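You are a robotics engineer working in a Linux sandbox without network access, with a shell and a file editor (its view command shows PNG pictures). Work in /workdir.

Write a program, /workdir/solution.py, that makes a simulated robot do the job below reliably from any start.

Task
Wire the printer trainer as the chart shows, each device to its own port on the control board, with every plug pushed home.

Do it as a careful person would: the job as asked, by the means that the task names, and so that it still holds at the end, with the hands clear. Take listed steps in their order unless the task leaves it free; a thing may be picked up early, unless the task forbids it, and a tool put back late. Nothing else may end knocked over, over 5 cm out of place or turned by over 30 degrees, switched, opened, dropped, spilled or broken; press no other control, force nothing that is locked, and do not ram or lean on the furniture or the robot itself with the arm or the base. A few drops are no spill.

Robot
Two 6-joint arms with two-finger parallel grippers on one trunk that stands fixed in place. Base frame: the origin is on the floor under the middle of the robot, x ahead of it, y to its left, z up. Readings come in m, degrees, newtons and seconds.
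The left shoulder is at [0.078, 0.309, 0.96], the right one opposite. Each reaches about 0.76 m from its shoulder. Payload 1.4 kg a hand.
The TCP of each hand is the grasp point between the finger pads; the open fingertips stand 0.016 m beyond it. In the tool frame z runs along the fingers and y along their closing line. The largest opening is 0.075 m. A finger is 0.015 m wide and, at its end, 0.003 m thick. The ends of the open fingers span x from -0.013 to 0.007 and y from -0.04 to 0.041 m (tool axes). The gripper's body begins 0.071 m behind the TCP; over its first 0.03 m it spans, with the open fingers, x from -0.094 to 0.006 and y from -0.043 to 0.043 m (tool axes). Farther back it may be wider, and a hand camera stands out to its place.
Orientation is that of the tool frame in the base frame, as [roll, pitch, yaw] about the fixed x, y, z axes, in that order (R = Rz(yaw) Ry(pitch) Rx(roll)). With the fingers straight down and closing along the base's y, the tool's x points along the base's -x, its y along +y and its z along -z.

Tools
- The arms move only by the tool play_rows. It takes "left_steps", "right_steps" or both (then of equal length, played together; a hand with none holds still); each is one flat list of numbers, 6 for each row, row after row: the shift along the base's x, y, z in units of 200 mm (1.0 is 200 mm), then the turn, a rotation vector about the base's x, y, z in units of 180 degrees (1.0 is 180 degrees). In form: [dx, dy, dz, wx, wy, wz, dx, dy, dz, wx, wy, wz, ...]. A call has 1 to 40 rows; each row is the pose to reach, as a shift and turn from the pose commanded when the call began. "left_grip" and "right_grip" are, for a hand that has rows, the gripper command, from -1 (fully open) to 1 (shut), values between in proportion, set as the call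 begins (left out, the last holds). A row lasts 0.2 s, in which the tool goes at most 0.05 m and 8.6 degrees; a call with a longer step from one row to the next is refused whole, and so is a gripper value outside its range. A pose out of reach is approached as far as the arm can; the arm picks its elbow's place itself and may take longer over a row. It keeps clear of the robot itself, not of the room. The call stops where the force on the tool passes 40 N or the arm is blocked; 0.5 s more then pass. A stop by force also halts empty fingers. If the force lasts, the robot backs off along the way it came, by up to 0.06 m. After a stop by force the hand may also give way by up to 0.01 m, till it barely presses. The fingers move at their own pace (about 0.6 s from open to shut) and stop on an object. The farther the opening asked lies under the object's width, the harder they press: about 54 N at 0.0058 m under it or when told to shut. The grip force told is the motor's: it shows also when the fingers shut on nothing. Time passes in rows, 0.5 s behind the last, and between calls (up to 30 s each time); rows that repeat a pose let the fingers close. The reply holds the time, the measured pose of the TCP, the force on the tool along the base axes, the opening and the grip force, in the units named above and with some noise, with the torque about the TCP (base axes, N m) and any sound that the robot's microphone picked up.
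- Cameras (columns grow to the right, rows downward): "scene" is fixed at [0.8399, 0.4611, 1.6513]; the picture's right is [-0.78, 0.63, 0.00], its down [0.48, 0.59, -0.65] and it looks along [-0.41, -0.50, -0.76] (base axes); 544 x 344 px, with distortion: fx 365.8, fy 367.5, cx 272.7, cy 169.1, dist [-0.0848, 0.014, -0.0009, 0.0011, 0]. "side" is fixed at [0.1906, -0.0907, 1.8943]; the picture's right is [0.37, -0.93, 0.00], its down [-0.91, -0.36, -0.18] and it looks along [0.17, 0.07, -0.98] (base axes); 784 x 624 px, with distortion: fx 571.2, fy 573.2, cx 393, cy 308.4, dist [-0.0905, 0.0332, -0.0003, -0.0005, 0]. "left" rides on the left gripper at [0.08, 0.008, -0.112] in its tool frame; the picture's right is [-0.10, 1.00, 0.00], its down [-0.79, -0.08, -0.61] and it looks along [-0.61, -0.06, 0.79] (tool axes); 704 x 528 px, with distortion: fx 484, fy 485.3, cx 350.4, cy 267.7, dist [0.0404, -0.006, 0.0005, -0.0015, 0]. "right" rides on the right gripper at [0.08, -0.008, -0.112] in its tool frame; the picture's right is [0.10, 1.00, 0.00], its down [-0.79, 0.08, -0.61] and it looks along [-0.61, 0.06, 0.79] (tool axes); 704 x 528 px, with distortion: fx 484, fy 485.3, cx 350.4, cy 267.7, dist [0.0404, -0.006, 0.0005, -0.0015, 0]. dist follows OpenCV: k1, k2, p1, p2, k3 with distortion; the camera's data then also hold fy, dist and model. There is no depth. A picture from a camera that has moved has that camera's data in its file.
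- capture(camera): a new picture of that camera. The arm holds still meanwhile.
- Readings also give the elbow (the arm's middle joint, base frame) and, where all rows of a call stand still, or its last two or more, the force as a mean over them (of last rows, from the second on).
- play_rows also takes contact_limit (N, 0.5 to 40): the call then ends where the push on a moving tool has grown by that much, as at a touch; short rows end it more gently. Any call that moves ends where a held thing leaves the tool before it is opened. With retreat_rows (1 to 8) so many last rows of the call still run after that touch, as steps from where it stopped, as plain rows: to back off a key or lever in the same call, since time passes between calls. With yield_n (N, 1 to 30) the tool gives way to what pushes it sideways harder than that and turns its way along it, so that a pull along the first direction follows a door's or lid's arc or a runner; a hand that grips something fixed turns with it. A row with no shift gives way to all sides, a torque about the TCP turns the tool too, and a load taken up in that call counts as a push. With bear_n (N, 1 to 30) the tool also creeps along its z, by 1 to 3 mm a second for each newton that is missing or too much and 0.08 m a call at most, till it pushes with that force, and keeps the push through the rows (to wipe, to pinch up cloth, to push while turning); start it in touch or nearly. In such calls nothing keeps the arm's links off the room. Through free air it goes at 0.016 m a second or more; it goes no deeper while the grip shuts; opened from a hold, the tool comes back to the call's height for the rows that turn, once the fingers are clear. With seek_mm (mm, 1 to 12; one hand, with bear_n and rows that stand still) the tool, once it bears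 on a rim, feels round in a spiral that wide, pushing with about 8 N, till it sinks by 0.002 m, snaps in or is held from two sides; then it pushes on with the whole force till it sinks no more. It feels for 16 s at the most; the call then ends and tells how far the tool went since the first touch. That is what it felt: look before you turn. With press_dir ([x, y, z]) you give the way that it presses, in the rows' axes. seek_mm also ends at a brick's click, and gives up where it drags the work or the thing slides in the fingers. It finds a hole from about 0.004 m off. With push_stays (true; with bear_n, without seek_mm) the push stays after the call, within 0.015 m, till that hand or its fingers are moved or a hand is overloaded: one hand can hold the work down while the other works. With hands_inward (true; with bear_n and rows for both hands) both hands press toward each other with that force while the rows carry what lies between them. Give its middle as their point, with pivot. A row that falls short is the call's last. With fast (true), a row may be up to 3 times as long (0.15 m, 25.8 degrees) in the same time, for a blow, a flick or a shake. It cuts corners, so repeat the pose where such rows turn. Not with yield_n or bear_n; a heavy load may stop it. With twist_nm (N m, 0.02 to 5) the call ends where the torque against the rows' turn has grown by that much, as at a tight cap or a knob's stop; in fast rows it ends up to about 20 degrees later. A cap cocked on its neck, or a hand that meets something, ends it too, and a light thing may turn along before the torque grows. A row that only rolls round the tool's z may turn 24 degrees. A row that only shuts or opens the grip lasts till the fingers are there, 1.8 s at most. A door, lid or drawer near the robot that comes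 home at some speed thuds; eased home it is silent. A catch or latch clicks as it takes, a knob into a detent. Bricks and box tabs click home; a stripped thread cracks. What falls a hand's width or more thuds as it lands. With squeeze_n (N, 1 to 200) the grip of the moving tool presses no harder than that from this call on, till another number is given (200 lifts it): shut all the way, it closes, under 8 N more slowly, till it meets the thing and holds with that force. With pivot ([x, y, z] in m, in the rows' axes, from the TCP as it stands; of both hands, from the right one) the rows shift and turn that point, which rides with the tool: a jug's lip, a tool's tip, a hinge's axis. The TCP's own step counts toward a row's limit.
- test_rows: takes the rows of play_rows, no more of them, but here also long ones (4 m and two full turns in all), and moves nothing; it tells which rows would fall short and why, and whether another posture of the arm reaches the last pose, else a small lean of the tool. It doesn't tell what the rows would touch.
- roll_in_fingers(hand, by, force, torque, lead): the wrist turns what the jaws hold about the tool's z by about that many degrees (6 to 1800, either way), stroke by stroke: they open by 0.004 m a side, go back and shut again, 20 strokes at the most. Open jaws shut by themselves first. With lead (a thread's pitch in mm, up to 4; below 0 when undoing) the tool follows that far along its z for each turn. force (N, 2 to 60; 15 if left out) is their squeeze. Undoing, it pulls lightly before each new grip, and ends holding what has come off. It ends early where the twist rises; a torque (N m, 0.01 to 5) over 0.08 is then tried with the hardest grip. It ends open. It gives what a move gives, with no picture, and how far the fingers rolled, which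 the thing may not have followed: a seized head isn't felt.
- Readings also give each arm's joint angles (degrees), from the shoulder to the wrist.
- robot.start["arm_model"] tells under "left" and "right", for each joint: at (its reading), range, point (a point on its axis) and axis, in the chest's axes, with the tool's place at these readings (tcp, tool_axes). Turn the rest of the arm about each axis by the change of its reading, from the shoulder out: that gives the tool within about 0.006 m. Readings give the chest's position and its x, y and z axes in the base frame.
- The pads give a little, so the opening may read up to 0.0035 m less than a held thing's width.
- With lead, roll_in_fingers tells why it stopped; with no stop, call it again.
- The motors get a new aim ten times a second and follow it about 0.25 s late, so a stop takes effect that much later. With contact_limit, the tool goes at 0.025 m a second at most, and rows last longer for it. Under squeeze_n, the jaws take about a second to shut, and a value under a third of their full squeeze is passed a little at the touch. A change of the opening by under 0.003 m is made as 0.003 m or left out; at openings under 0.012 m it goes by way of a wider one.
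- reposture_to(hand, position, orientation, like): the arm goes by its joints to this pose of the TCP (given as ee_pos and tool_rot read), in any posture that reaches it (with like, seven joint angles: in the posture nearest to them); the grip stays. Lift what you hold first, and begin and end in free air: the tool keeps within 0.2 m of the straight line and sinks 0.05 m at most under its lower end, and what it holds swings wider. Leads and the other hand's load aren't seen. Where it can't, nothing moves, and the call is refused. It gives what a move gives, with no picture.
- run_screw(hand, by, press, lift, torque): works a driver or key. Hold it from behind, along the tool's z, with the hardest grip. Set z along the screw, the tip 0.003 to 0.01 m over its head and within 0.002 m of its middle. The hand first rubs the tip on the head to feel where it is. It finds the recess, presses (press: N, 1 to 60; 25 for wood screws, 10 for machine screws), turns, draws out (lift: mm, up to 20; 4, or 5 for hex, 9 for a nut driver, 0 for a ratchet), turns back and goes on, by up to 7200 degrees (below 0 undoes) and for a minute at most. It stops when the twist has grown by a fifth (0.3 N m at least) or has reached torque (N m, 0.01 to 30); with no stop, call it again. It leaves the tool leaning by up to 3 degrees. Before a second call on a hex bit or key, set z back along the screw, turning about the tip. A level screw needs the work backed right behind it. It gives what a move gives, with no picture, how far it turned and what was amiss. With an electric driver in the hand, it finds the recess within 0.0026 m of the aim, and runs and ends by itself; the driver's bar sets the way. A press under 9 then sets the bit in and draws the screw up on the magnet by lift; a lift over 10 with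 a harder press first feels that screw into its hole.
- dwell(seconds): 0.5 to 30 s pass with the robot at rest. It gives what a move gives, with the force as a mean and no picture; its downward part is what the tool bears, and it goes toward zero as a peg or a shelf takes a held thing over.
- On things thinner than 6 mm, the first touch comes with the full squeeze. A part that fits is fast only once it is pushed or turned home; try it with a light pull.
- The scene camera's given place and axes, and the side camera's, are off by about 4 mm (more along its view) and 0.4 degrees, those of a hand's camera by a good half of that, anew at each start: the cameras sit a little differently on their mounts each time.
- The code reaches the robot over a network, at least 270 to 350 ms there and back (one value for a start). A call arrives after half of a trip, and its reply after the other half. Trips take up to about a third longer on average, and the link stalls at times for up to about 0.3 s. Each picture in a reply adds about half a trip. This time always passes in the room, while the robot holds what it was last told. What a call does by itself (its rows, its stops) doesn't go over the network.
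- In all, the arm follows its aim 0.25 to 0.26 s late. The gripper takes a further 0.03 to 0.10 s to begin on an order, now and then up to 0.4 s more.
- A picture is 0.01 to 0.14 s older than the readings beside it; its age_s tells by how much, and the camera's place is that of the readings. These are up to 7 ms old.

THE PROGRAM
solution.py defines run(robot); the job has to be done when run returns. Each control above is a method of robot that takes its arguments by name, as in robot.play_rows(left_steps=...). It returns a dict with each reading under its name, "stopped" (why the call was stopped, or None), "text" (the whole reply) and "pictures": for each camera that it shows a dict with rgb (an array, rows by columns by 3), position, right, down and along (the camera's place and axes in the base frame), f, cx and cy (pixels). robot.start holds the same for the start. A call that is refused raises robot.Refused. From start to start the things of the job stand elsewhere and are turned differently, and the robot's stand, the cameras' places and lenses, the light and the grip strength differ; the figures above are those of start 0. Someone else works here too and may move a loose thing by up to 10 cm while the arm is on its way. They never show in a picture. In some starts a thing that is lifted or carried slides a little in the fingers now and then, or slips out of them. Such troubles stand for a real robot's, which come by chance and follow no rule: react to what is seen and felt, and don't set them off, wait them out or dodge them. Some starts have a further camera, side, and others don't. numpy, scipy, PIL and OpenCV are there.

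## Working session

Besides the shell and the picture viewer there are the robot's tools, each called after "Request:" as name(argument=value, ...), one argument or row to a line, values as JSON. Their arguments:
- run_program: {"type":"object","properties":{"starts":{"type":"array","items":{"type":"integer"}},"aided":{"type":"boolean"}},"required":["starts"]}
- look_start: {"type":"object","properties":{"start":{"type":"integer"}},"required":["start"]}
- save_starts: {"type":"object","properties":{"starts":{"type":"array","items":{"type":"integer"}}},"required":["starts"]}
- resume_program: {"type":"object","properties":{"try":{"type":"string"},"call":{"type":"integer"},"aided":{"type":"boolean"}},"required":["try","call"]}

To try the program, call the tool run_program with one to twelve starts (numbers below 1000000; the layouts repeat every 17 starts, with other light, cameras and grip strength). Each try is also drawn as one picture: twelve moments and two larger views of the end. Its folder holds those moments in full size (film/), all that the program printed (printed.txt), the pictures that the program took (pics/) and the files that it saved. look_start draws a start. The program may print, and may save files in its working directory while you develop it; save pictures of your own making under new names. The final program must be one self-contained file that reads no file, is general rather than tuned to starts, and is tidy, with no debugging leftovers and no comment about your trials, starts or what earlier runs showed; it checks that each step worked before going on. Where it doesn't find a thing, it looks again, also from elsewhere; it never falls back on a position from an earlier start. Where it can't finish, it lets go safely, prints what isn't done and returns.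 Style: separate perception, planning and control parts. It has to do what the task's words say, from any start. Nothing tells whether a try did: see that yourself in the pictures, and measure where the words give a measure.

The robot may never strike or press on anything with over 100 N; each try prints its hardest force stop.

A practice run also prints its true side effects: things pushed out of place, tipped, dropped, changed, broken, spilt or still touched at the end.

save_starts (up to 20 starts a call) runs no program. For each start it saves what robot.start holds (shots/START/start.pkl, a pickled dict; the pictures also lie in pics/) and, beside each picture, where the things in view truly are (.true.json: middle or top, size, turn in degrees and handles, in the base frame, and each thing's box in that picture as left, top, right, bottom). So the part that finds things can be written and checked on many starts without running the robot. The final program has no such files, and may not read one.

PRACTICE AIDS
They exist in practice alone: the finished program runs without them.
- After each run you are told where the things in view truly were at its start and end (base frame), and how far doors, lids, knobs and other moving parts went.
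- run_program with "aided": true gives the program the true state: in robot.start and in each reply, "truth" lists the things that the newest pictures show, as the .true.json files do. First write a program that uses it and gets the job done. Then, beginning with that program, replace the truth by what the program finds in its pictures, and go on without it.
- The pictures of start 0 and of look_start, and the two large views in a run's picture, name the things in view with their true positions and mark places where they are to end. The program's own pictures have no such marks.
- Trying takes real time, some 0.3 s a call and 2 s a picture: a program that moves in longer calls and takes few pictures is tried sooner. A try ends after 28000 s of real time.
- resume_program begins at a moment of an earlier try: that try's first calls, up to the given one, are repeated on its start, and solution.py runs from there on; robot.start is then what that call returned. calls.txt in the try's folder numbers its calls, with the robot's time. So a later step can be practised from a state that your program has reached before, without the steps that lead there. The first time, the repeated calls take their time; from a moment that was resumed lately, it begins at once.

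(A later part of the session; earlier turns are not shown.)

```bash
cd /workdir; cat src/a_models.py
```

```text
"""Wires the printer trainer: every lead joins a device to its own port, as the chart shows.

Each plug is picked up as it lies, tipped in the fingers against an edge of the trainer until it
points along them, and pushed into its socket until it snaps.

Parts: models, perception, planning, control, task.  Lengths are in m, angles in rad.  Unless said
otherwise, poses are in the trainer's frame: origin on the table under the middle of its plate, x away
from the robot, y to the left, z up.
"""
import itertools
from dataclasses import dataclass, field

import cv2
import numpy as np
from numpy.linalg import inv, norm
from scipy.spatial.transform import Rotation

MM, DEG = 1e-3, np.pi / 180
UP = np.array([0.0, 0.0, 1.0])


# ======================================================================================== MODELS
# ---------------------------------------------------------------------------------------- geometry

def rotation(vector):
    """Rotation matrices of rotation vectors (..., 3)."""
    vector = np.asarray(vector, float)
    return Rotation.from_rotvec(vector.reshape(-1, 3)).as_matrix().reshape(vector.shape + (3,))


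def about(axis, angle):
    """Rotation matrices about the axis 0, 1 or 2."""
    return rotation(np.asarray(angle, float)[..., None] * np.eye(3)[axis])


def pose(place=(0, 0, 0), turn=np.eye(3)):
    place, turn = np.asarray(place, float), np.asarray(turn, float)
    out = np.zeros(np.broadcast_shapes(place.shape[:-1], turn.shape[:-2]) + (4, 4))
    out[..., :3, :3], out[..., :3, 3], out[..., 3, 3] = turn, place, 1
    return out


def carry(frame, points):
    """Points (n, 3) of the frames (..., 4, 4) in the outer frame: (..., n, 3)."""
    return np.asarray(points) @ np.swapaxes(frame[..., :3, :3], -1, -2) + frame[..., None, :3, 3]


def shifted(frame, by):
    return pose(frame[..., :3, 3] + by, frame[..., :3, :3])


def nudged(frame, step):
    """The frame shifted by step[:3] and turned about its own origin by step[3:]."""
    return pose(frame[..., :3, 3] + step[..., :3], rotation(step[..., 3:]) @ frame[..., :3, :3])


def offset(frame, start):
    """The step that nudges start to frame."""
    turn = frame[..., :3, :3] @ np.swapaxes(start[..., :3, :3], -1, -2)
    vector = Rotation.from_matrix(turn.reshape(-1, 3, 3)).as_rotvec().reshape(turn.shape[:-1])
    return np.concatenate([frame[..., :3, 3] - start[..., :3, 3], vector], -1)


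def unit(vector):
    return vector / (norm(vector, axis=-1, keepdims=True) + 1e-12)


def squared_up(matrix):
    left, _, right = np.linalg.svd(matrix)
    return left @ right


def grid(*axes):
    """All combinations of the given values, one a row."""
    return np.stack(np.meshgrid(*axes, indexing='ij'), -1).reshape(-1, len(axes)).astype(float)


def corners(low, high):
    return grid(*zip(low, high))


# ---------------------------------------------------------------------------------------- trainer

TABLE_HEIGHT = 0.74
TABLE = np.array([[-220, -570, -30], [420, 570, 0]]) * MM
PLATE = np.array([[-135, -200, 0], [135, 200, 12]]) * MM
BOARD = np.array([[-125.1, -150, 12], [-35.05, 150, 22.1]]) * MM
PORTS = ['X', 'Y', 'Z', 'E', 'STOP', 'FAN', 'HEAT']
DEVICES = ['Z MOTOR', 'FAN', 'X MOTOR', 'EXTRUDER', 'HEATER', 'Y MOTOR', 'END STOP']
CHART = [('X', 'X MOTOR', 'black'), ('Y', 'Y MOTOR', 'black'), ('Z', 'Z MOTOR', 'black'),
         ('E', 'EXTRUDER', 'black'), ('STOP', 'END STOP', 'yellow'), ('FAN', 'FAN', 'blue'),
         ('HEAT', 'HEATER', 'red')]
WIDER = {'black': 4.05 * MM, 'yellow': 0, 'blue': 0, 'red': 0}  # four pins against two


@dataclass(eq=False)
class Socket:
    name: str
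    colour: str
    mouth: np.ndarray
    filled: bool = False

    def hole(self):
        return np.array([4.25 * MM + WIDER[self.colour] / 2, 3.15 * MM])

    def shell(self):
        return np.array([8.85 * MM + WIDER[self.colour] / 2, 8.1 * MM])


def make_connections():
    """The (port, device socket) pair of each line of the chart."""
    return [(Socket('port ' + port, colour, np.array([-56.1, 120 - 40 * PORTS.index(port), 34.75]) * MM),
             Socket(device, colour, np.array([22.95, 165 - 55 * DEVICES.index(device), 28.8]) * MM))
            for port, device, colour in CHART]


def fixtures(sockets):
    """The trainer's solid parts: (box, the colour of lead that it could be taken for)."""
    def part(near, far, y, half, top, colour=None):
        return np.array([[near, y - half, 12], [far, y + half, top]]) * MM, colour

    parts = [(PLATE, None), (BOARD, None)]
    for socket in sockets:
        (x, y, top), (long, short) = socket.mouth / MM, socket.shell() / MM
        parts.append(part(x - long, x + long, y, short, top))
        if socket.name.startswith('port'):
            parts.append(part(-108, -92, y, 8, 31 if socket.colour == 'black' else 25, 'black'))
        elif socket.colour == 'black':
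            parts += [part(60, 102.5, y, 21, 47, 'black'), part(75, 87, y, 6, 62)]
        else:
            parts += {'blue': [part(61, 102, y, 20, 23, 'black')], 'red': [part(61, 90, y, 15, 34, 'black')],
                      'yellow': [part(61, 86, y, 16, 14, 'red'), part(71, 83, y, 12, 26, 'black')]}[socket.colour]
    return parts


# ---------------------------------------------------------------------------------------- leads
# A plug's frame lies in the front face of its body: z along the nose, y along its width.

NOSE_LENGTH, BODY_LENGTH, BOOT_LENGTH, PLUG_THICKNESS = 8 * MM, 20 * MM, 7 * MM, 12 * MM
CABLE_LENGTH, CABLE_RADIUS = 0.33, 2 * MM


def plug_width(colour):
    return 13 * MM + WIDER[colour]


def body_box(colour):
    half = np.array([PLUG_THICKNESS, plug_width(colour)]) / 2
    return np.array([[*-half, -BODY_LENGTH], [*half, 0]])


def nose_box(colour):
    half = np.array([6 * MM, 8 * MM + WIDER[colour]]) / 2
    return np.array([[*-half, 0], [*half, NOSE_LENGTH]])


def plug_turn(direction, dip=0.0, roll=0.0):
    """Axes of a plug whose nose points toward the direction, and down by the dip."""
    return about(2, direction) @ about(1, np.pi / 2 + np.asarray(dip)) @ about(2, np.pi + np.asarray(roll))


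def plug_middle(frame):
    return frame[..., :3, 3] - frame[..., :3, 2] * BODY_LENGTH / 2


def plug_tail(frame):
    return frame[..., :3, 3] - frame[..., :3, 2] * (BODY_LENGTH + BOOT_LENGTH)


def seated(socket, heading=np.pi / 2):
    """Pose of a plug that is home; it fits at headings of plus and minus a right angle."""
    return pose(socket.mouth, hand_turn(heading, 0.0))


# ---------------------------------------------------------------------------------------- chart
# The chart is a tent card.  Its frame lies in the middle of its lower edge: y to the left, z up the face.

CHART_SIZE, CHART_SLOPE = np.array([420, 232]) * MM, 55 * DEG


def chart_frame(place):
    """Frames for places (..., 3): x, y and yaw."""
    return pose(place * [1, 1, 0], about(2, place[..., 2]) @ about(1, np.pi / 2 - CHART_SLOPE))


class Relief:
    """Heights over the table, as a map."""
    STEP, LOW, SHAPE = 2 * MM, np.array([-0.5, -0.8]), (500, 800)

    def __init__(self, solids):
        self.map = np.zeros(self.SHAPE, np.float32)
        for solid in sorted(solids, key=lambda points: points[:, 2].max()):
            cells = np.round((solid[:, :2] - self.LOW) / self.STEP).astype(np.int32)
            cv2.fillConvexPoly(self.map, cv2.convexHull(np.ascontiguousarray(cells[:, ::-1])), float(solid[:, 2].max()))
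        self.widened = {0: self.map}

    def clearance(self, points, margin=0):
        """How far points are above whatever lies within the margin around them."""
        cells = round(margin / self.STEP)
        if cells not in self.widened:
            self.widened[cells] = cv2.dilate(self.map, cv2.getStructuringElement(cv2.MORPH_ELLIPSE, (2 * cells + 1,) * 2))
        index = np.clip((points[..., :2] - self.LOW) / self.STEP + 0.5, 0, np.array(self.SHAPE) - 1).astype(int)
        return points[..., 2] - self.widened[cells][index[..., 0], index[..., 1]]


# ---------------------------------------------------------------------------------------- robot

JOINTS = [0, 1, 3, 4, 5, 6]
FINGERS_DOWN = np.diag([-1.0, 1.0, -1.0])
# Sections of a finger: tool z, its thickness there, and the tool x of its sloping edge.
FINGER = np.array([[16, 3, -9], [0, 5.5, -22], [-14, 9, -35], [-48, 23, -70], [-71, 25, -94]]) * MM
FINGER_EDGE = 6 * MM
PINCH = np.array([-2, 0, 9]) * MM  # middle of the finger pads' ends


def hand_turn(heading, lean, roll=0.0):
    """Tool axes with the camera looking toward the heading; a positive lean raises the camera's side."""
    return about(2, heading) @ about(0, roll) @ FINGERS_DOWN @ about(1, lean)


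def finger_sections(gap, side):
    """Corners (sections, 4, 3) of one finger in the tool frame."""
    return np.array([[[x, side * (gap / 2 + y), z] for x in (FINGER_EDGE, back) for y in (0, thick)]
                     for z, thick, back in FINGER])


class Kinematics:
    """Closed-form kinematics of one arm in the base frame, for arrays of postures (..., 6)."""

    def __init__(self, start, hand):
        model = start['arm_model'][hand]
        points, axes = np.array(model['point'])[JOINTS], np.array(model['axis'])[JOINTS]
        tool_axes = np.array(model['tool_axes'])
        across = unit(np.cross(points[3] - points[2], points[1] - points[2]))
        # The two arms count some joints the opposite way; postures here count alike for both.
        self.signs = np.sign((axes * [UP, across, across, across, np.cross(across, tool_axes[2]),
                                      tool_axes[2]]).sum(1))
        at = self.posture(model['at'])
        self.limits = np.sort([self.posture(ends) for ends in np.array(model['range']).T], 0)
        chest = pose(start['chest position'], squared_up(np.array(start['chest axes']).T))
        self.base = chest @ pose(points[0])
        wrist = points[4] + axes[4] * ((points[5] - points[4]) @ axes[4])
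        flat = (np.array([*points[1:4], wrist]) - points[0]) @ about(2, at[0])
        flat = flat[:, 0] + 1j * flat[:, 2]
        self.shoulder = flat[0]
        self.links = np.diff(flat) * np.exp(1j * np.cumsum(at[1:4]))
        self.tool = tool_axes @ (model['tcp'] - wrist)

    def posture(self, readings):
        middle = np.array([0, 0, 0, 0, np.pi / 2, 0])
        return middle + self.signs * (np.radians(readings)[JOINTS] - middle)

    def skeleton(self, q):
        """Shoulder, elbow, end of the forearm and wrist: (..., 4, 3)."""
        steps = self.links * np.exp(-1j * np.cumsum(q[..., 1:4], -1))
        flat = self.shoulder + np.concatenate([0 * steps[..., :1], np.cumsum(steps, -1)], -1)
        points = np.stack([flat.real * np.cos(q[..., :1]), flat.real * np.sin(q[..., :1]), flat.imag], -1)
        return points @ self.base[:3, :3].T + self.base[:3, 3]

    def forward(self, q):
        turn = (self.base[:3, :3] @ about(2, q[..., 0]) @ about(1, q[..., 1:4].sum(-1) - np.pi)
                @ about(0, np.pi / 2 - q[..., 4]) @ about(2, -q[..., 5]) @ FINGERS_DOWN)
        return pose(self.skeleton(q)[..., 3, :] + turn @ self.tool, turn)

    def inverse(self, tool):
        """Postures for tool poses; NaN where the arm is too short.  Joint limits are not looked at."""
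        tool = inv(self.base) @ tool
        wrist = tool[..., :3, 3] - tool[..., :3, :3] @ self.tool
        swing = np.arctan2(wrist[..., 1], wrist[..., 0])
        m = about(2, -swing) @ tool[..., :3, :3] @ FINGERS_DOWN
        pitch = np.pi + np.arctan2(m[..., 0, 2], m[..., 2, 2])
        span = (norm(wrist[..., :2], axis=-1) + 1j * wrist[..., 2] - self.shoulder
                - self.links[2] * np.exp(-1j * pitch))
        upper, fore = self.links[:2]
        cosine = (abs(span) ** 2 - abs(upper) ** 2 - abs(fore) ** 2) / (2 * abs(upper * fore))
        elbow = np.arccos(np.where(abs(cosine) < 1, cosine, np.nan)) + np.angle(fore / upper)
        shoulder = np.angle(upper + fore * np.exp(-1j * elbow)) - np.angle(span)
        return np.stack([swing, shoulder, elbow, pitch - shoulder - elbow,
                         np.pi / 2 + np.arcsin(np.clip(m[..., 1, 2], -1, 1)),
                         -np.arctan2(m[..., 1, 0], m[..., 1, 1])], -1)

    def jacobian(self, q, point=(0, 0, 0)):
        """Motion (6, joints) of a point of the tool frame."""
        frames = self.forward(q + np.eye(7, 6, -1) * 1e-6) @ pose(point)
        return offset(frames[1:], frames[0]).T / 1e-6

    def weight_torque(self, q):
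        postures = q[..., None, :] + np.eye(7, 6, -1) * 1e-6
        heights = self.skeleton(postures)[..., 2]
        hand = (self.forward(postures) @ [-0.044, 0, -0.11, 1])[..., 2]
        energy = 9.81 * ((heights[..., 1:] + heights[..., :-1]) / 2 @ [1.47, 0.98, 0.47] + hand)
        return (energy[..., :1] - energy[..., 1:]) / 1e-6
```

```bash
cd /workdir; cat src/b_views.py
```

```text
# ==================================================================================== PERCEPTION
# ---------------------------------------------------------------------------------------- pictures

class View:
    """A picture with its lens and the pose of its camera (x right, y down, z along)."""

    def __init__(self, picture):
        self.rgb = picture['rgb']
        self.lens = np.array([[picture['f'], 0, picture['cx']],
                              [0, picture.get('fy', picture['f']), picture['cy']], [0, 0, 1.0]])
        self.distortion = np.array(picture.get('dist', np.zeros(5)), float)
        self.pose = pose(picture['position'], squared_up(np.c_[picture['right'], picture['down'], picture['along']]))
        self.clear = np.ones(self.rgb.shape[:2], bool)  # not hidden by the hand
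        self.maps = {}

    def project(self, points, camera=None):
        camera = self.pose if camera is None else camera
        return self.pixels((points - camera[:3, 3]) @ camera[:3, :3])

    def pixels(self, local):
        depth = np.maximum(local[..., 2], 1e-3)
        x, y = local[..., 0] / depth, local[..., 1] / depth
        k1, k2, p1, p2, k3 = self.distortion
        r = np.minimum(x * x + y * y, 2)
        gain = 1 + r * (k1 + r * (k2 + r * k3))
        return np.stack([(x * gain + 2 * p1 * x * y + p2 * (r + 2 * x * x)) * self.lens[0, 0] + self.lens[0, 2],
                         (y * gain + p1 * (r + 2 * y * y) + 2 * p2 * x * y) * self.lens[1, 1] + self.lens[1, 2]], -1)

    def rays(self, pixels):
        flat = cv2.undistortPoints(np.asarray(pixels, float).reshape(-1, 1, 2), self.lens, self.distortion)[:, 0]
        return unit(np.c_[flat, np.ones(len(flat))] @ self.pose[:3, :3].T)

    def at_height(self, pixels, height):
        rays = self.rays(pixels)
        return self.pose[:3, 3] + rays * ((height - self.pose[2, 3]) / np.minimum(rays[:, 2], -1e-3))[:, None]

    def outline(self, solids, camera=None, margin=0):
        """Mask of convex solids, each given by its corners."""
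        mask = np.zeros(self.clear.shape, np.uint8)
        for solid in solids:
            pixels = np.clip(self.project(solid.reshape(-1, 3), camera), -5000, 5000)
            cv2.fillConvexPoly(mask, cv2.convexHull(np.round(pixels).astype(np.int32)), 1)
        return cv2.dilate(mask, np.ones((2 * margin + 1,) * 2, np.uint8)) > 0

    def mask_hand(self, mount, gap):
        fingers = [finger_sections(gap, side) for side in (-1, 1)]
        self.clear = ~self.outline([f[i:i + 2] for f in fingers for i in range(len(f) - 1)], mount, 7)
        self.clear[410:] = False


def sample(image, pixels, outside=0.0):
    """The image read between its pixels, for an array (..., 2) of places."""
    flat = pixels.reshape(-1, 2).astype(np.float32)
    rows = np.resize(flat, (len(flat) // 1024 + 1, 1024, 2))
    values = cv2.remap(image.astype(np.float32, copy=False), rows, None, cv2.INTER_LINEAR,
                       borderValue=(outside,) * 4)
    return values.reshape((-1,) + image.shape[2:])[:len(flat)].reshape(pixels.shape[:-1] + image.shape[2:])


def blurred(image, sigma):
    return cv2.GaussianBlur(image.astype(np.float32), (0, 0), sigma)


def ramp(value, zero, one):
    return np.clip((value - zero) / (one - zero), 0, 1)


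# ---------------------------------------------------------------------------------------- trainer

def greenness(view):
    red, green, blue = np.moveaxis(blurred(view.rgb, 0.6), -1, 0) + 3
    return ramp(green / red, 1.25, 1.6) * ramp(green / blue, 1.1, 1.3)


def find_trainer(views):
    """Rough pose of the trainer in the base frame, by its green board; None if no picture shows it."""
    step = 4 * MM
    xs, ys = np.arange(0.1, 0.85, step), np.arange(-0.65, 0.65, step)
    plane = grid(xs, ys, [TABLE_HEIGHT + BOARD[1, 2]])
    green = sum(sample(greenness(v) * v.clear, v.project(plane)) for v in views).reshape(len(xs), len(ys))
    green = np.minimum(green, 1).astype(np.float32)
    around = np.arange(-48, 49) * step
    best, place = 0.0, None
    for yaw in np.arange(-30, 31, 2) * DEG:
        local = abs(grid(around, around, [0]) @ about(2, yaw))[:, :2]
        inside = (local < (BOARD[1] - BOARD[0])[:2] / 2).all(1).reshape(len(around), -1).astype(np.float32)
        cover = blurred(cv2.filter2D(green, -1, inside / inside.sum(), borderType=cv2.BORDER_CONSTANT), 2)
        if cover.max() > best:
            i, j = np.unravel_index(cover.argmax(), cover.shape)
            best, place = cover.max(), pose([xs[i], ys[j], TABLE_HEIGHT], about(2, yaw))
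    return place @ pose([-BOARD[:, 0].mean(), 0, 0]) if best > 0.3 else None


class TrainerEdges:
    """Points on the level edges of the plate, the board and the sockets, with their bright sides."""

    def __init__(self, sockets):
        rows = [self.rectangle(np.r_[part[:, :2].mean(0), part[1, 2]], (part[1] - part[0])[:2] / 2, count, 4 * MM, *kind)
                for part, count, kind in ((PLATE, 40, (-1, 0)), (BOARD, 30, (1, -1)))]
        for socket in sockets:
            if not socket.filled:
                rows.append(self.rectangle(socket.mouth, socket.hole(), 4, 1.2 * MM, 1, 0))
                if socket.mouth[0] < BOARD[1, 0]:
                    rows.append(self.rectangle(socket.mouth, socket.shell(), 4, 2 * MM, -1, 1))
        rows = np.vstack(rows)
        self.points, self.bright, self.facing = rows[:, :3], rows[:, 3:6], rows[:, 6]

    @staticmethod
    def rectangle(middle, half, count, margin, outward, facing):
        """facing: +1 or -1 if the edge shows only from its bright or its dark side, else 0."""
        axes = np.eye(3)
        return [np.r_[middle + side * half[a] * axes[a] + t * axes[1 - a], side * outward * axes[a], facing]
                for a in (0, 1) for side in (-1, 1)
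                for t in np.linspace(margin - half[1 - a], half[1 - a] - margin, count)]

    def seen(self, view, camera):
        """Indices, pixels and picture normals of the points that the camera should see."""
        pixels = view.project(self.points, camera)
        along = view.project(self.points + np.cross(UP, self.bright) * MM, camera) - pixels
        across = view.project(self.points + self.bright * MM, camera) - pixels
        normals = unit(np.c_[-along[:, 1], along[:, 0]])
        normals *= np.sign((normals * across).sum(1))[:, None]
        sight = camera[:3, 3] - self.points
        shown = ((sample(view.clear, pixels) > 0.99) & (sight @ camera[:3, 2] < -0.03)
                 & (self.facing * (sight * self.bright).sum(1) >= 0))
        return np.flatnonzero(shown), pixels[shown], normals[shown]

    def search(self, view, camera):
        """Wide search for the camera's pose: shifts of the picture at several rolls and distances."""
        image = cv2.pyrDown(np.log(blurred(view.rgb[..., 0], 0.7) + 12))
        gx, gy = cv2.Sobel(image, cv2.CV_32F, 1, 0) / 8, cv2.Sobel(image, cv2.CV_32F, 0, 1) / 8
        size, reach = np.hypot(gx, gy) + 1e-6, 45
        layers = []
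        for angle in np.arange(16) * np.pi / 8:
            layer = ramp(size, 0, 0.12) * ramp((gx * np.cos(angle) + gy * np.sin(angle)) / size, 0.8, 1)
            layer = cv2.dilate((layer * view.clear[::2, ::2]).astype(np.float32), np.ones((3, 3)))
            layers.append(np.pad(blurred(layer, 1), reach + 1))
        best, found = -1, camera
        for roll, ahead in grid(np.arange(-9, 9.1, 1.5) * DEG, [-0.018, 0, 0.018]):
            trial = camera @ pose([0, 0, ahead], about(2, roll))
            _, pixels, normals = self.seen(view, trial)
            bins = np.round(np.arctan2(normals[:, 1], normals[:, 0]) * 8 / np.pi).astype(int) % 16
            votes = np.zeros((2 * reach + 1,) * 2, np.float32)
            for (u, v), k in zip(np.round(pixels / 2).astype(int) + 1, bins):
                votes += layers[k][v:v + 2 * reach + 1, u:u + 2 * reach + 1]
            if votes.max() > best:
                v, u = np.array(np.unravel_index(votes.argmax(), votes.shape)) - reach
                best, found = votes.max(), trial @ pose(turn=rotation(np.array([v, -u, 0]) * 1.74 / view.lens[0, 0]))
        return found

    def fit(self, view, camera, expected, spread, reaches):
        """Draws the camera's pose onto the edges.  Gives the pose, its information and the share matched."""
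        soft, plain = np.log(blurred(view.rgb[..., 0], 0.7) + 12), blurred(view.rgb[..., 0], 0.6) / 100
        weight, information, share = inv(spread), np.zeros((6, 6)), 0.0
        for reach in reaches:
            index, pixels, normals = self.seen(view, camera)
            if len(index) < 12:
                return expected, np.zeros((6, 6)), 0.0
            pixels, found = rising_edges(soft if reach > 2 else plain, pixels, normals, reach)
            points, pixels, normals = self.points[index[found]], pixels[found], normals[found]
            for _ in range(4):
                misses = np.array([((view.project(points, c) - pixels) * normals).sum(1)
                                   for c in nudged(camera, np.eye(7, 6, -1) * 1e-6)])
                slope = (misses[1:] - misses[0]) / 1e-6
                trust = 1 / (1 + (misses[0] / (0.2 * reach)) ** 2)
                information = (slope * trust) @ slope.T
                pull = slope @ (trust * misses[0]) + weight @ offset(camera, expected)
                camera = nudged(camera, -np.linalg.solve(information + weight, pull))
            share = (abs(misses[0]) < 0.7).sum() / len(index)
        return camera, information, share


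def rising_edges(image, pixels, normals, reach):
    """The strongest step from dark to bright along each normal, and whether there is one."""
    steps = np.arange(-reach - 1, reach + 1.01, 0.5)
    line = pixels[:, None] + steps[:, None] * normals[:, None]
    along = np.c_[-normals[:, 1], normals[:, 0]][:, None]
    profile = np.mean([sample(image, line + k * along, np.nan) for k in (-1, 0, 1)], 0)
    rise = np.nan_to_num(profile[:, 2:] - profile[:, :-2])
    peak = (rise[:, 1:-1] >= rise[:, :-2]) & (rise[:, 1:-1] > rise[:, 2:])
    score = peak * np.minimum(rise[:, 1:-1], 0.3) * (1 - 0.5 * abs(steps[2:-2]) / reach)
    best = score.argmax(1)
    before, top, after = (rise[np.arange(len(best)), best + k] for k in (0, 1, 2))
    shift = steps[best + 2] + 0.25 * (before - after) / np.minimum(before - 2 * top + after, -1e-9)
    return pixels + np.clip(shift, -reach, reach)[:, None] * normals, score.max(1) > 0.03


class Calibration:
    """Where an arm truly is, learnt from its camera's pictures of the trainer (a Kalman filter).

    The state holds each joint's offset, sag and play, the camera's mount and the trainer's place.
    """

    def __init__(self, kinematics, trainer, mount):
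        self.kinematics, self.trainer, self.nominal_mount = kinematics, trainer, mount
        self.state = np.r_[np.zeros(6), 0, 0.05, -0.1, 0.55, 0.4, 0, 0.2, 0.07, 0.02, 0.1, 0.1, 0.1, np.zeros(10)] * DEG
        self.spread = np.diag(np.r_[np.array([1.5, 1.5, 1.5, 2.5, 3, 3, 0.01, 0.1, 0.15, 0.4, 0.4, 0.1] + [0.1] * 6) * DEG,
                                    [2 * MM] * 3, [0.25 * DEG] * 3, 12 * MM, 12 * MM, 4 * MM, 2 * DEG] ** 2)
        self.pictures = 0

    def errors(self, q, driven, state):
        return state[..., :6] + state[..., 6:12] * self.kinematics.weight_torque(q) - state[..., 12:18] * driven

    def place(self, state):
        return nudged(self.trainer, np.insert(state[..., 24:], [3, 3], 0, -1))

    def mount(self, state=None):
        state = self.state if state is None else state
        return self.nominal_mount @ nudged(np.eye(4), state[..., 18:24])

    def tool(self, q, driven=0, state=None):
        """True tool poses for joint readings; driven tells which way each motor presses (-1 to 1)."""
        state = self.state if state is None else state
        return inv(self.place(state)) @ self.kinematics.forward(q + self.errors(q, driven, state))

    def posture(self, tool, driven=0, margin=4 * DEG):
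        """Joint readings that give these true tool poses; NaN where they are out of reach."""
        q = self.kinematics.inverse(self.place(self.state) @ tool)
        q = q - self.errors(np.nan_to_num(q), driven, self.state)
        low, high = self.kinematics.limits
        within = ((q > low + margin) & (q < high - margin)).all(-1) & (q[..., 2] > 25 * DEG)
        return np.where(within[..., None], q, np.nan)

    def update(self, view, q, driven, edges):
        """Sets the view's pose, from the trainer's edges as far as they show, and learns from it."""
        def predict(state):
            states = state + np.eye(29, 28, -1) * 1e-6
            cameras = self.tool(q, driven, states) @ self.mount(states)
            return cameras[0], offset(cameras[1:], cameras[0]).T / 1e-6

        expected, slope = predict(self.state)
        noise = slope[:, :6] @ slope[:, :6].T * (0.07 * DEG) ** 2
        spread = slope @ self.spread @ slope.T + noise
        view.pose = expected
        if self.pictures < 3:
            camera, information, share = edges.fit(view, edges.search(view, expected), expected, spread, (8, 6, 4, 3, 2, 2))
        else:
            camera, information, share = edges.fit(view, expected, expected, spread, (7, 4, 3, 2, 2))
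        step = offset(camera, expected)
        view.share, view.step = share, step
        if share < 0.45 or step @ inv(spread) @ step > 60:
            return False
        before, predicted = self.state, expected
        for _ in range(3):
            total = slope @ self.spread @ slope.T + noise + inv(information + np.eye(6))
            gain = self.spread @ slope.T @ inv(total)
            self.state = before + gain @ (offset(camera, predicted) + slope @ (self.state - before))
            predicted, slope = predict(self.state)
        self.spread = self.spread - gain @ total @ gain.T
        self.pictures += 1
        view.pose = camera
        return True
```

```bash
cd /workdir; cat src/f_control.py; cat dev/load.py dev/dbg.py; cat dev/mk2.sh
```

```text
# ======================================================================================= CONTROL

STIFFNESS = np.array([80, 80, 80, 10, 10, 10.0])  # N m / rad
FRICTION_LAG = np.array([0.35, 1.55, 0.9, 0.75, 0.95, 0.87]) * DEG
WRIST_LEVER = 0.22
FULL_OPENING = 75 * MM


class Setback(Exception):
    """A step did not come off as planned."""


class Arm:
    """One arm, moved along joint paths with its friction and softness allowed for."""

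    def __init__(self, robot, hand):
        self.robot, self.hand = robot, hand
        self.kinematics = Kinematics(robot.start, hand)
        self.heard = ''
        self.read(robot.start)
        self.command = self.q.copy()
        self.lag = np.array([-FRICTION_LAG, FRICTION_LAG])
        self.mount = inv(self.kinematics.forward(self.q)) @ View(robot.start['pictures'][hand]).pose
        self.calibration = None
        self.correction = np.zeros(6)

    def read(self, reply):
        turn = Rotation.from_euler('xyz', reply[self.hand + '_tool_rot'], degrees=True).as_matrix()
        joints = self.kinematics.posture(reply[self.hand + '_joint angles'])
        solved = self.kinematics.inverse(pose(reply[self.hand + '_ee_pos'], turn))
        self.q = (joints + solved) / 2 if abs(solved - joints).max() < 0.3 * DEG else joints
        self.gap = reply[self.hand + '_finger_gap']
        self.force = np.array(reply[self.hand + '_ft_force'])
        self.heard += str(reply.get('heard', ''))

    def driven(self):
        return np.clip((self.command - self.q) / (0.6 * FRICTION_LAG), -1, 1)

    def tool(self):
        return nudged(self.calibration.tool(self.q, self.driven()), self.correction)

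    def posture(self, tool):
        q = self.calibration.posture(nudged(tool, -self.correction), margin=0)
        if np.isnan(q).any():
            raise Setback('a pose is out of reach')
        return q

    def look(self, edges):
        reply = self.robot.capture(camera=self.hand)
        self.heard += str(reply.get('heard', ''))
        view = View(reply['pictures'][self.hand])
        self.q = self.kinematics.inverse(view.pose @ inv(self.mount))
        view.mask_hand(self.calibration.mount(), self.gap)
        view.registered = self.calibration.update(view, self.q, self.driven(), edges)
        view.tool = view.pose @ inv(self.calibration.mount())
        self.correction = offset(view.tool, self.calibration.tool(self.q, self.driven()))
        return view

    def play(self, commands, opening=None, hold=0, **options):
        """Sends joint commands as rows.  Tells whether all of them ran."""
        low, high = self.kinematics.limits
        rows = [self.command]
        for goal in np.clip(np.reshape(commands, (-1, 6)), low + 0.3 * DEG, high - 0.3 * DEG):
            step = offset(*self.kinematics.forward(np.array([goal, rows[-1]])))
            count = 1 + int(max(norm(step[:3]) / 0.046, norm(step[3:]) / 0.14, abs(goal - rows[-1]).max() / 0.2))
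            rows += list(np.linspace(rows[-1], goal, count + 1)[1:])
        rows = np.array(rows[1:] + rows[-1:] * hold)
        if opening is not None:
            options[self.hand + '_grip'] = float(np.clip(1 - 2 * opening / FULL_OPENING, -1, 1))
        for part in np.array_split(rows, (len(rows) - 1) // 40 + 1):
            steps = offset(self.kinematics.forward(part), self.kinematics.forward(self.command))
            options[self.hand + '_steps'] = (steps / np.repeat([0.2, np.pi], 3)).ravel().tolist()
            reply = self.robot.play_rows(**options)
            self.read(reply)
            self.command = part[-1]
            if reply['stopped'] or any('out of reach' in key for key in reply):
                self.command = self.q.copy()
                return False
        return True

    def with_lag(self, path):
        """Commands that lead each joint by its friction, and the way each joint ends up moving."""
        commands, at, way = [], self.q, np.zeros(6)
        for q in path:
            moves = abs(q - at) > 0.12 * DEG
            way, at = np.where(moves, np.sign(q - at), way), np.where(moves, q, at)
            commands.append(at + np.where(way > 0, self.lag[1], self.lag[0]) * abs(way))
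        return np.array(commands), way

    def follow(self, path, hold=2, **options):
        """Moves along joint postures through free air, and notes the lag that each joint showed."""
        start = self.q
        commands, way = self.with_lag(path)
        done = self.play(commands, hold=hold, **options)
        lag = self.command - self.q
        for j in np.flatnonzero(done & (way * (self.q - start) > 0.4 * DEG)):
            self.lag[int(way[j] > 0), j] = way[j] * np.clip(way[j] * lag[j], 0.4 * FRICTION_LAG[j], 1.8 * FRICTION_LAG[j])
        return done

    def line(self, goal, step=8 * MM, **options):
        """Moves the tool straight to a pose, by this much a row."""
        start = self.tool()
        change = offset(goal, start)
        count = 1 + int(max(norm(change[:3]) / step, norm(change[3:]) / (6 * step)))
        return self.follow(self.posture(nudged(start, np.outer(np.arange(1, count + 1) / count, change))), **options)

    def relax(self):
        """Takes the lead out of the command, so that no joint creeps on."""
        self.play(self.q + 0.3 * np.clip(self.command - self.q, -FRICTION_LAG, FRICTION_LAG))

    def landing(self, point, place):
        """Turns of the shoulder and the two wrist joints that bring a point of the tool to a place."""
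        q = self.q.copy()
        for _ in range(3):
            at = carry(nudged(self.calibration.tool(q, self.driven()), self.correction), [point])[0]
            q[[1, 3, 4]] += np.linalg.solve(self.kinematics.jacobian(q, point)[:3, [1, 3, 4]], place - at)
        return q - self.q

    def line_up(self, point, place, tolerance=0.4 * MM, tries=5):
        """Trims the wrist until a dip of the shoulder alone lands a point of the tool on a place.

        The big joints stick and jump by millimetres; the wrist's short levers make finer steps.
        """
        for _ in range(tries):
            change = self.landing(point, place) * [0, 0, 0, 1, 1, 0]
            change *= abs(change) * WRIST_LEVER > tolerance
            if not change.any():
                break
            way, goal = np.sign(change), self.q + change
            lead = np.where(way > 0, self.lag[1], self.lag[0]) * abs(way)
            rest = np.where(way != 0, goal + 0.4 * lead, self.command)
            self.play([np.where(way != 0, goal + lead, rest)] * 4 + [rest])
            print('      trim',change[3:5]/DEG,(self.q-goal)[3:5]/DEG,lead[3:5]/DEG)
            for j in np.flatnonzero(way):
                self.lag[int(way[j] > 0), j] += 0.6 * np.clip(goal[j] - self.q[j], -0.3 * DEG, 0.3 * DEG)

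    def jaws(self, opening, squeeze=200, hold=3):
        self.play([], opening=opening, hold=hold, squeeze_n=squeeze)

    def pressing(self, q, force, point):
        """The command that makes a point of the tool bear with a force when the arm stands at q."""
        return q + np.asarray(force) @ self.kinematics.jacobian(q, point)[:3] / STIFFNESS
import glob,pickle,sys,time
for f in sorted(glob.glob('/workdir/src/*.py'))+['/workdir/dev/dbg.py']: exec(compile(open(f).read(),f,'exec'))
CENTRES={0:(.51,-.19),1:(.51,.01),2:(.41,-.24),3:(.41,-.23),4:(.46,-.24),5:(.51,-.14),6:(.41,-.09),7:(.51,-.09),8:(.41,-.19),9:(.41,-.24),10:(.51,-.24),11:(.46,-.14),12:(.41,-.19),13:(.41,-.24),14:(.41,-.09),15:(.46,-.14),16:(.51,-.09)}
def survey(n):
    log=pickle.load(open(glob.glob('/workdir/runs/01[34]_start%d/log.pkl'%n)[0],'rb')); out=[]
    for e in log:
        if e[0]!='cal': v=fat(e[1]); v.hand=e[0]; v.truth=e[2]; out.append(v)
    return out
def save(name,rgb): cv2.imwrite(name,np.clip(rgb,0,255).astype(np.uint8)[...,::-1] if rgb.ndim==3 else np.clip(rgb,0,255).astype(np.uint8))
import sys,pickle,time
np.set_printoptions(precision=2,suppress=True,linewidth=200)
class Count:
    def __init__(s,robot,n=0): s._r=robot; s.n=n; s.start=robot.start; s.Refused=robot.Refused; s.t=0; s.truth=None
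    def __getattr__(s,k):
        if k.startswith('__'): raise AttributeError(k)
        f=getattr(s._r,k)
        def g(**kw):
            r=f(**kw); s.n+=1; s.t=r.get('time_s',s.t); s.truth=r.get('truth',s.truth); s.last=r
            if r.get('stopped') or any('out of reach' in x for x in r): print('   >>',r.get('stopped'),[v for x,v in r.items() if 'out of reach' in x])
            return r
        return g
def slim(v):
    d=dict(v.__dict__); d['maps']={}; d['rgb']=cv2.imencode('.png',v.rgb)[1]; d['clear']=cv2.imencode('.png',v.clear.astype(np.uint8))[1]; return d
def fat(d):
    v=View.__new__(View); v.__dict__.update(d); v.rgb=cv2.imdecode(d['rgb'],1); v.clear=cv2.imdecode(d['clear'],0)>0; v.maps={}; return v
cd /workdir; cat src/*.py dev/dbg.py "$@" > solution.py
```

```bash
cd /workdir; cat dev/e13.py
```

```text
def tplugs(robot,B):
    out=[]
    for t in robot.truth:
        if 'plug' in t['name']:
            out.append((t['name'].split()[0],np.array(t['centre'])-B,t['yaw'],t['tilt'],t['foot_top_z']))
    return out
def run(robot):
    sys.stdout=open('out.txt','w',buffering=1); robot=Count(robot); log=[]
    socks=[s for c in make_connections() for s in c]; edges=TrainerEdges(socks); S={s.name:s for s in socks}
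    B=find_trainer([View(p) for p in robot.start['pictures'].values()])
    Bt=np.array([t['centre'] for t in robot.start['truth'] if 'trainer' in t['name']][0]) if any('trainer' in t['name'] for t in robot.start['truth']) else None
    Bt=np.array([round((B[0,3]-0.01)/0.05)*0.05+0.01,round((B[1,3]-0.01)/0.05)*0.05+0.01,0.74]); print(Bt)
    a=Arm(robot,'right'); a.calibration=Calibration(a.kinematics,B,a.mount); s=-1
    def go(q,**k):
        a.correction*=0; a.follow(np.linspace(a.q,q,int(abs(q-a.q).max()/0.12)+2)[1:],**k)
    def look(tag=''):
        v=a.look(edges); log.append((tag,slim(v),robot.truth,a.calibration.mount(),a.gap)); return v
    def aim(target,dist,head,lean):
        g=grid(np.arange(-40,41,10),np.arange(-20,41,10),[-20,0,20],[-0.04,0,0.04,0.08]); R=hand_turn((head+g[:,0])*DEG,(lean+g[:,1])*DEG,g[:,2]*DEG)
        M=a.calibration.mount(); d=M[:3,:3]@unit(np.array([0,-0.3,1])); T=pose(target-(dist+g[:,3:4])*(R@d)-R@M[:3,3],R)
        q=a.calibration.posture(T); c=np.where(np.isnan(q[:,0])|(T[:,2,3]<0.1)|(T[:,0,3]>0.15)|(T[:,1,3]<-0.38),1e9,abs(g[:,0])/2+abs(g[:,1])+abs(g[:,2])*1.5+abs(g[:,3])*200)
        go(q[c.argmin()]); v=look(); print('view',v.registered,v.share,a.correction*1e3)
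    def near(p): return min(tplugs(robot,Bt),key=lambda t:norm(t[1]-p))
    def rep(tag,T=None):
        e=offset(a.tool(),T) if T is not None else np.zeros(6)
        print(tag,robot.n,'t',robot.t,'err',e[:3]*1e3,e[3:]/DEG,'gap',a.gap,'F',a.force,a.heard); a.heard=''
    def at(p,R): return pose(np.array(p)-R@PINCH,R)
    def show(tag):
        robot.capture(camera='side'); print('SIDE',robot.n,tag,[(np.round(t[1]*1e3).tolist(),t[2],t[3]) for t in tplugs(robot,Bt) if t[0]=='black' and not any(norm(t[1]-u[1])<0.002 for u in first)])
    def pick(p):
        _,c,yaw,tilt,_=near(p); R=lying((yaw+90)*DEG); P=pose(c+R[:,2]*0.0095,R)
        H=pose(PINCH,about(1,75*DEG))@pose([-0.001,0,0.013]); T=P@inv(H)
        a.line(shifted(a.tool(),[0,0,max(0,0.15-a.tool()[2,3])]),step=0.02,hold=0); go(a.posture(shifted(T,[0,0,0.09])),opening=0.032,hold=0); a.line(shifted(T,[0,0,0.03])); look('hover'); rep('hover',shifted(T,[0,0,0.03]))
        a.line(shifted(T,[0,0,-0.002]),step=0.005); rep('down',T); a.relax()
        a.jaws(0,20,6); rep('shut',T); a.line(shifted(T,[0,0,0.05])); look('lifted'); inhand()
    def inhand():
        T=a.tool(); _,c,yaw,tilt,_=near(T[:3,3]); loc=(inv(T)@np.r_[c,1])[:3]
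        n=about(2,yaw*DEG)@np.array([0,np.sin(tilt*DEG),np.cos(tilt*DEG)])
        cands=[T[:3,:3].T@(n*[u,u,-1]*[1,1,1 if n[2]>=0 else -1]) for u in (1,-1)]
        print('   in hand',loc*1e3,yaw,tilt,[np.arctan2(m[0],m[2])/DEG for m in cands]); return loc,tilt
    def pivot():
        R=hand_turn(-90*DEG,-35*DEG); W=np.array([-0.09,-0.2,0])
        a.line(at(W+[0,-0.03,0.05],R),step=0.02,hold=0); T=at(W+[0,-0.025,0.023],R); a.line(T); rep('wall',T)
        a.jaws(0,1,4)
        a.line(at(W+[0,0.021,0.027],R),step=0.003); look('pushed'); loc,tilt=inhand(); th=35-tilt; print('pinch',(a.tool()@np.r_[PINCH,1])[:3]*1e3)
        a.line(at(W+[0,-0.008,0.03],R),hold=0); a.jaws(0,200); a.line(at(W+[0,-0.01,0.08],R)); look('pivoted'); loc,tilt=inhand()
        return pose(loc*[1,0,1],about(1,(35-tilt)*DEG))@pose([0,0,0.0095])
    def put(H,seat,tries=5,e=np.zeros(3)):
        for k in range(tries):
            T=seat@inv(H); tip=(H@[0,0,0.008,1])[:3]
            a.line(shifted(T,[0,0,0.03]),hold=0); Th=shifted(T,[0,0,0.014]); a.line(Th,step=0.005); a.relax(); look('over'); rep(' over',Th)
            c=near(T[:3,3])[1]; H=pose((inv(a.tool())@np.r_[c,1])[:3]+H[:3,2]*0.0095,H[:3,:3]) if k==0 and not e.any() else H; tip=(H@[0,0,0.008,1])[:3]
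            m=seat[:3,3]+e; a.line_up(tip,m); d=a.landing(tip,m); print('   left',d/DEG)
            c=a.command.copy(); q=a.q+d*[0,1,0,0,0,0]; c[1]=q[1]+a.lag[1,1]+0.4*DEG
            a.play(np.linspace(a.command,c,4)[1:],hold=2); print('   touch',(carry(a.tool(),[tip])[0]-m)*1e3,(near(m)[1]-seat[:3,3])*1e3,a.force)
            q=a.q.copy(); a.play([a.pressing(q,[0,0,-F],tip) for F in (6,9,12,15,18,20,22,24,26,28)],hold=1); print('   push',(carry(a.tool(),[tip])[0]-m)*1e3,a.force)
            look('pushed'); ok='snap' in a.heard; a.heard=''; err=near(m)[1]-seat[:3,3]; print('   OK' if ok else '   MISS',err*1e3); a.play(a.q,hold=1)
            if ok: return inv(a.tool())@seat
            H=H@pose(seat[:3,:3].T@((err-e)*[1,1,0]))
    def pull(H):
        tip=(H@[0,0,0.008,1])[:3]; q=a.q.copy()
        for F in (10,16,20,24,28,32):
            a.play(a.pressing(q,[0,0,F],tip),hold=1)
            if 'pop' in a.heard: a.heard=''; return True
    try:
        first=tplugs(type('o',(),{'truth':robot.start['truth']}),Bt)
        a.play([],opening=0.0,hold=1)
        for t,d,head,lean in [((-0.04,s*0.06,0.02),0.33,0,0),((-0.04,s*0.1,0.02),0.28,-s*80,-10),((-0.02,s*0.14,0.02),0.27,-s*80,20),((-0.04,s*0.1,0.02),0.28,s*80,0)]:
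            aim(np.array(t),d,head,lean)
        right=sorted([t[1] for t in first if t[0]=='black' and t[1][1]<0],key=lambda c:c[0]); robot.truth=robot.start['truth']
        key=(int(round(Bt[0]*100)),int(round(Bt[1]*100)))
        plan={(51,-19):[(1,'Y MOTOR',-90,[0,0,1]),(2,'port E',-90,[0,-1,0.3])],(46,-24):[(1,'Y MOTOR',-90,'key'),(2,'port E',90,[0,0,1])],(41,-24):[(0,'port E',-90,[0,0,1]),(2,'Y MOTOR',-90,[0,-1,0.3])],
              (41,-19):[(1,'port E',90,[-1,0,0.3]),(2,'Y MOTOR',-90,[-1,0,0.3])],(46,-14):[(0,'port E',90,[0,0,1]),(2,'Y MOTOR',-90,[0,1,0.3])]}[key]
        for i,name,head,way in plan:
            robot.truth=robot.start['truth']; pick(right[i]); H=pivot(); m=S[name].mouth
            for head in ([head] if way!='key' else [head,-head]):
                seat=pose(m,hand_turn(head*DEG,0)); go(a.posture(shifted(seat@inv(H),[0,0,0.07])))
                H2=put(H,seat)
                if way=='key' and H2 is not None:
                    H=pose(H2[:3,3],H[:3,:3]); print('pull',pull(H))
                    if head==90:
                        for e in [(0,1,0),(0,-1,0),(1.5,0,0),(-1.5,0,0),(0,2,0),(0,-2,0),(0.01,0,0)]:
                            print('TRIAL',e); ok=put(H,seat,1,np.array(e)*MM) is not None
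                            if ok and e[0]!=0.01: pull(H)
                    else: a.line(shifted(a.tool(),[0,0,0.05]))
            if way=='key': way=[0,0,1]
            show('seated'); a.jaws(0.024); a.line(shifted(a.tool(),[0,0,0.035]),step=0.01,hold=0)
            for d in (0.12,0.09,0.06,0.03):
                try: a.line(shifted(a.tool(),unit(np.array(way,float))*d),step=0.015); break
                except Setback: pass
            show('drawn'); a.jaws(0.05); go(a.q-[0,0.35,0,0,0,0]); a.jaws(0); aim(m*[1,1,0],0.36,0,0); show('released'); aim(m*[1,1,0],0.36,60,0)
    except Exception:
        import traceback; print(traceback.format_exc())
    finally:
        pickle.dump(log,open('log.pkl','wb'))
```

View /workdir/start0/pics/000_side.png

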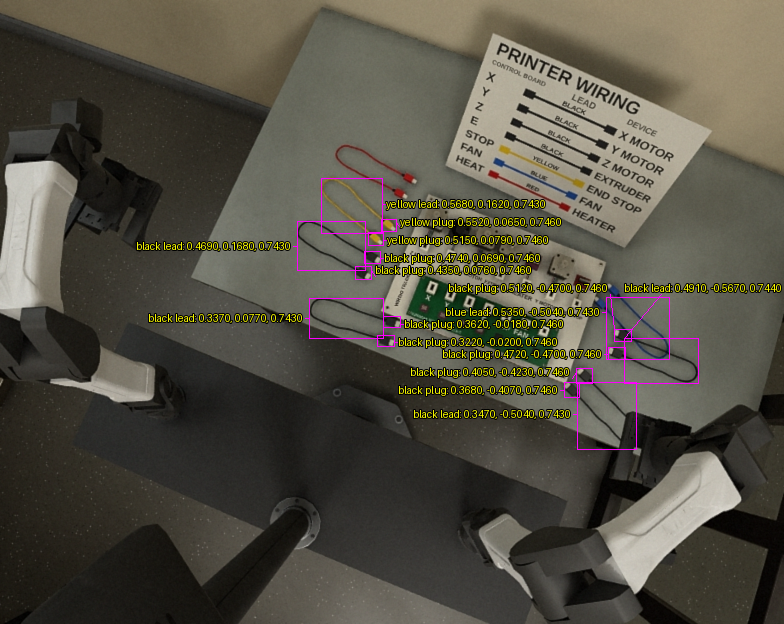

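```bash
cd /workdir; cat dev/e10.py; cat dev/mont.py dev/crop.py; ls runs/013_start0 runs/018_start0 runs/018_start0/pics | head -80; ls shots/0 shots/0/pics
```

```text
def run(robot):
    sys.stdout=open('out.txt','w',buffering=1); robot=Count(robot); log=[]
    socks=[s for c in make_connections() for s in c]; edges=TrainerEdges(socks)
    B=find_trainer([View(p) for p in robot.start['pictures'].values()]); print('trainer',B[:3,3],offset(B,np.eye(4))[5]/DEG)
    arms={h:Arm(robot,h) for h in ('right','left')}
    def go(a,q):
        a.follow(np.linspace(a.q,q,int(abs(q-a.q).max()/0.12)+2)[1:])
    def aim(a,target,dist,head,lean):
        g=grid(np.arange(-40,41,10),np.arange(-20,41,10),[-20,0,20],[-0.04,0,0.04,0.08]); R=hand_turn((head+g[:,0])*DEG,(lean+g[:,1])*DEG,g[:,2]*DEG)
        M=a.calibration.mount(); d=M[:3,:3]@unit(np.array([0,-0.3,1])); T=pose(target-(dist+g[:,3:4])*(R@d)-R@M[:3,3],R)
        q=a.calibration.posture(T); c=np.where(np.isnan(q[:,0])|(T[:,2,3]<0.1)|(T[:,0,3]>0.15)|(T[:,1,3]<-0.38),1e9,abs(g[:,0])/2+abs(g[:,1])+abs(g[:,2])*1.5+abs(g[:,3])*200)
        if c.min()>1e8: print('no view',target); return
        go(a,q[c.argmin()]); v=a.look(edges); v.q=a.q; v.cmd=a.command; v.mount=a.mount; log.append((a.hand,slim(v),robot.truth))
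        print(a.hand,robot.t,'view',g[c.argmin()],v.registered,'share %.2f'%v.share,'step',offset(nudged(v.pose,-v.step*0)@pose([0,0,.14]),nudged(v.pose,-v.step)@pose([0,0,.14]))[:3]*1e3,v.step[3:]/DEG,'dq',v.dq/DEG)
    try:
      for h,a in arms.items():
        a.calibration=Calibration(a.kinematics,B,a.mount); s=-1 if h=='right' else 1; park=np.array([s*(25 if s>0 or B[1,3]<-0.12 else 5),-5,85,84,90,-s*20])*DEG
        a.play([],opening=0.0,hold=1)
        for t,d,head,lean in [((-0.04,s*0.06,0.02),0.33,0,0),((-0.04,s*0.1,0.02),0.28,s*80,0),((-0.04,s*0.1,0.02),0.28,-s*80,-10),((-0.02,s*0.14,0.02),0.27,-s*80,20),
                              ((-0.08,s*0.27,0),0.3,-s*80,0),((0.1,s*0.27,0),0.3,-s*70,10),((0.12,s*0.3,0),0.34,0,20),((0.0,s*0.3,0),0.34,0,10),((-0.12,s*0.3,0),0.34,0,10)]:
            aim(a,np.array(t),d,head,lean)
        print('state',a.calibration.state[:6]/DEG,a.calibration.state[18:21]*1e3,a.calibration.place(a.calibration.state)[:3,3],a.calibration.state[27]/DEG)
        log.append(('cal',h,a.calibration.state,a.calibration.place(a.calibration.state),B))
        go(a,a.q+np.array([0,-10,0,0,0,0])*DEG); go(a,park)
    finally:
        pickle.dump(log,open('log.pkl','wb'))
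import sys,glob,os
from PIL import Image, ImageDraw
# usage: mont.py out cols scale files...
out=sys.argv[1]; cols=int(sys.argv[2]); sc=float(sys.argv[3]); fs=sys.argv[4:]
ims=[Image.open(f).convert('RGB') for f in fs]; ims=[i.resize((int(i.width*sc),int(i.height*sc)),Image.LANCZOS) for i in ims]
w=max(i.width for i in ims); h=max(i.height for i in ims)
M=Image.new('RGB',(w*cols,h*((len(ims)+cols-1)//cols)))
for k,(i,f) in enumerate(zip(ims,fs)):
    ImageDraw.Draw(i).text((3,3),os.path.basename(f),fill=(255,255,0)); M.paste(i,((k%cols)*w,(k//cols)*h))
M.save(out)
import sys,cv2,numpy as np
out,cols,sc,x0,y0,x1,y1,gam=sys.argv[1],int(sys.argv[2]),float(sys.argv[3]),*map(int,sys.argv[4:8]),float(sys.argv[8])
ims=[]
for f in sys.argv[9:]:
    im=cv2.imread(f)[y0:y1,x0:x1]; im=(255*(im/255.)**gam).astype(np.uint8); im=cv2.resize(im,None,fx=sc,fy=sc,interpolation=cv2.INTER_CUBIC); cv2.putText(im,f.split('/')[-1][:-4],(2,12),0,0.4,(0,255,255),1); ims.append(im)
while len(ims)%cols: ims.append(ims[0]*0)
cv2.imwrite(out,np.vstack([np.hstack(ims[i:i+cols]) for i in range(0,len(ims),cols)]))
runs/013_start0:
calls.txt
film
film.png
log.pkl
out.txt
pics
printed.txt
solution.py

runs/018_start0:
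calls.txt
film
film.png
log.pkl
out.txt
pics
printed.txt
solution.py

runs/018_start0/pics:
000_left.json
000_left.png
000_right.json
000_right.png
000_scene.json
000_scene.png
000_side.json
000_side.png
003_right.json
003_right.png
006_right.json
006_right.png
009_right.json
009_right.png
012_right.json
012_right.png
017_right.json
017_right.png
023_right.json
023_right.png
030_right.json
030_right.png
035_right.json
035_right.png
041_right.json
041_right.png
050_right.json
050_right.png
057_right.json
057_right.png
068_right.json
068_right.png
070_side.json
070_side.png
075_side.json
075_side.png
082_right.json
082_right.png
083_side.json
083_side.png
085_right.json
085_right.png
091_right.json
091_right.png
097_right.json
097_right.png
103_right.json
103_right.png
108_right.json
108_right.png
114_right.json
114_right.png
122_right.json
122_right.png
128_right.json
128_right.png
137_right.json
137_right.png
139_side.json
shots/0:
pics
start.pkl

shots/0/pics:
000_left.json
000_left.png
000_left.true.json
000_right.json
000_right.png
000_right.true.json
000_scene.json
000_scene.png
000_scene.true.json
000_side.json
000_side.png
000_side.true.json
```

```bash
cd /workdir; python dev/mont.py pics/m1.png 4 0.55 $(ls runs/013_start0/pics/*.png | grep -v 000_ | sed -n '3,9p;12,18p'); python dev/mont.py pics/m2.png 5 0.5 $(ls runs/018_start0/pics/*right.png | grep -v 000_ | sed -n '5,24p')
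```

```text
(no output)
```

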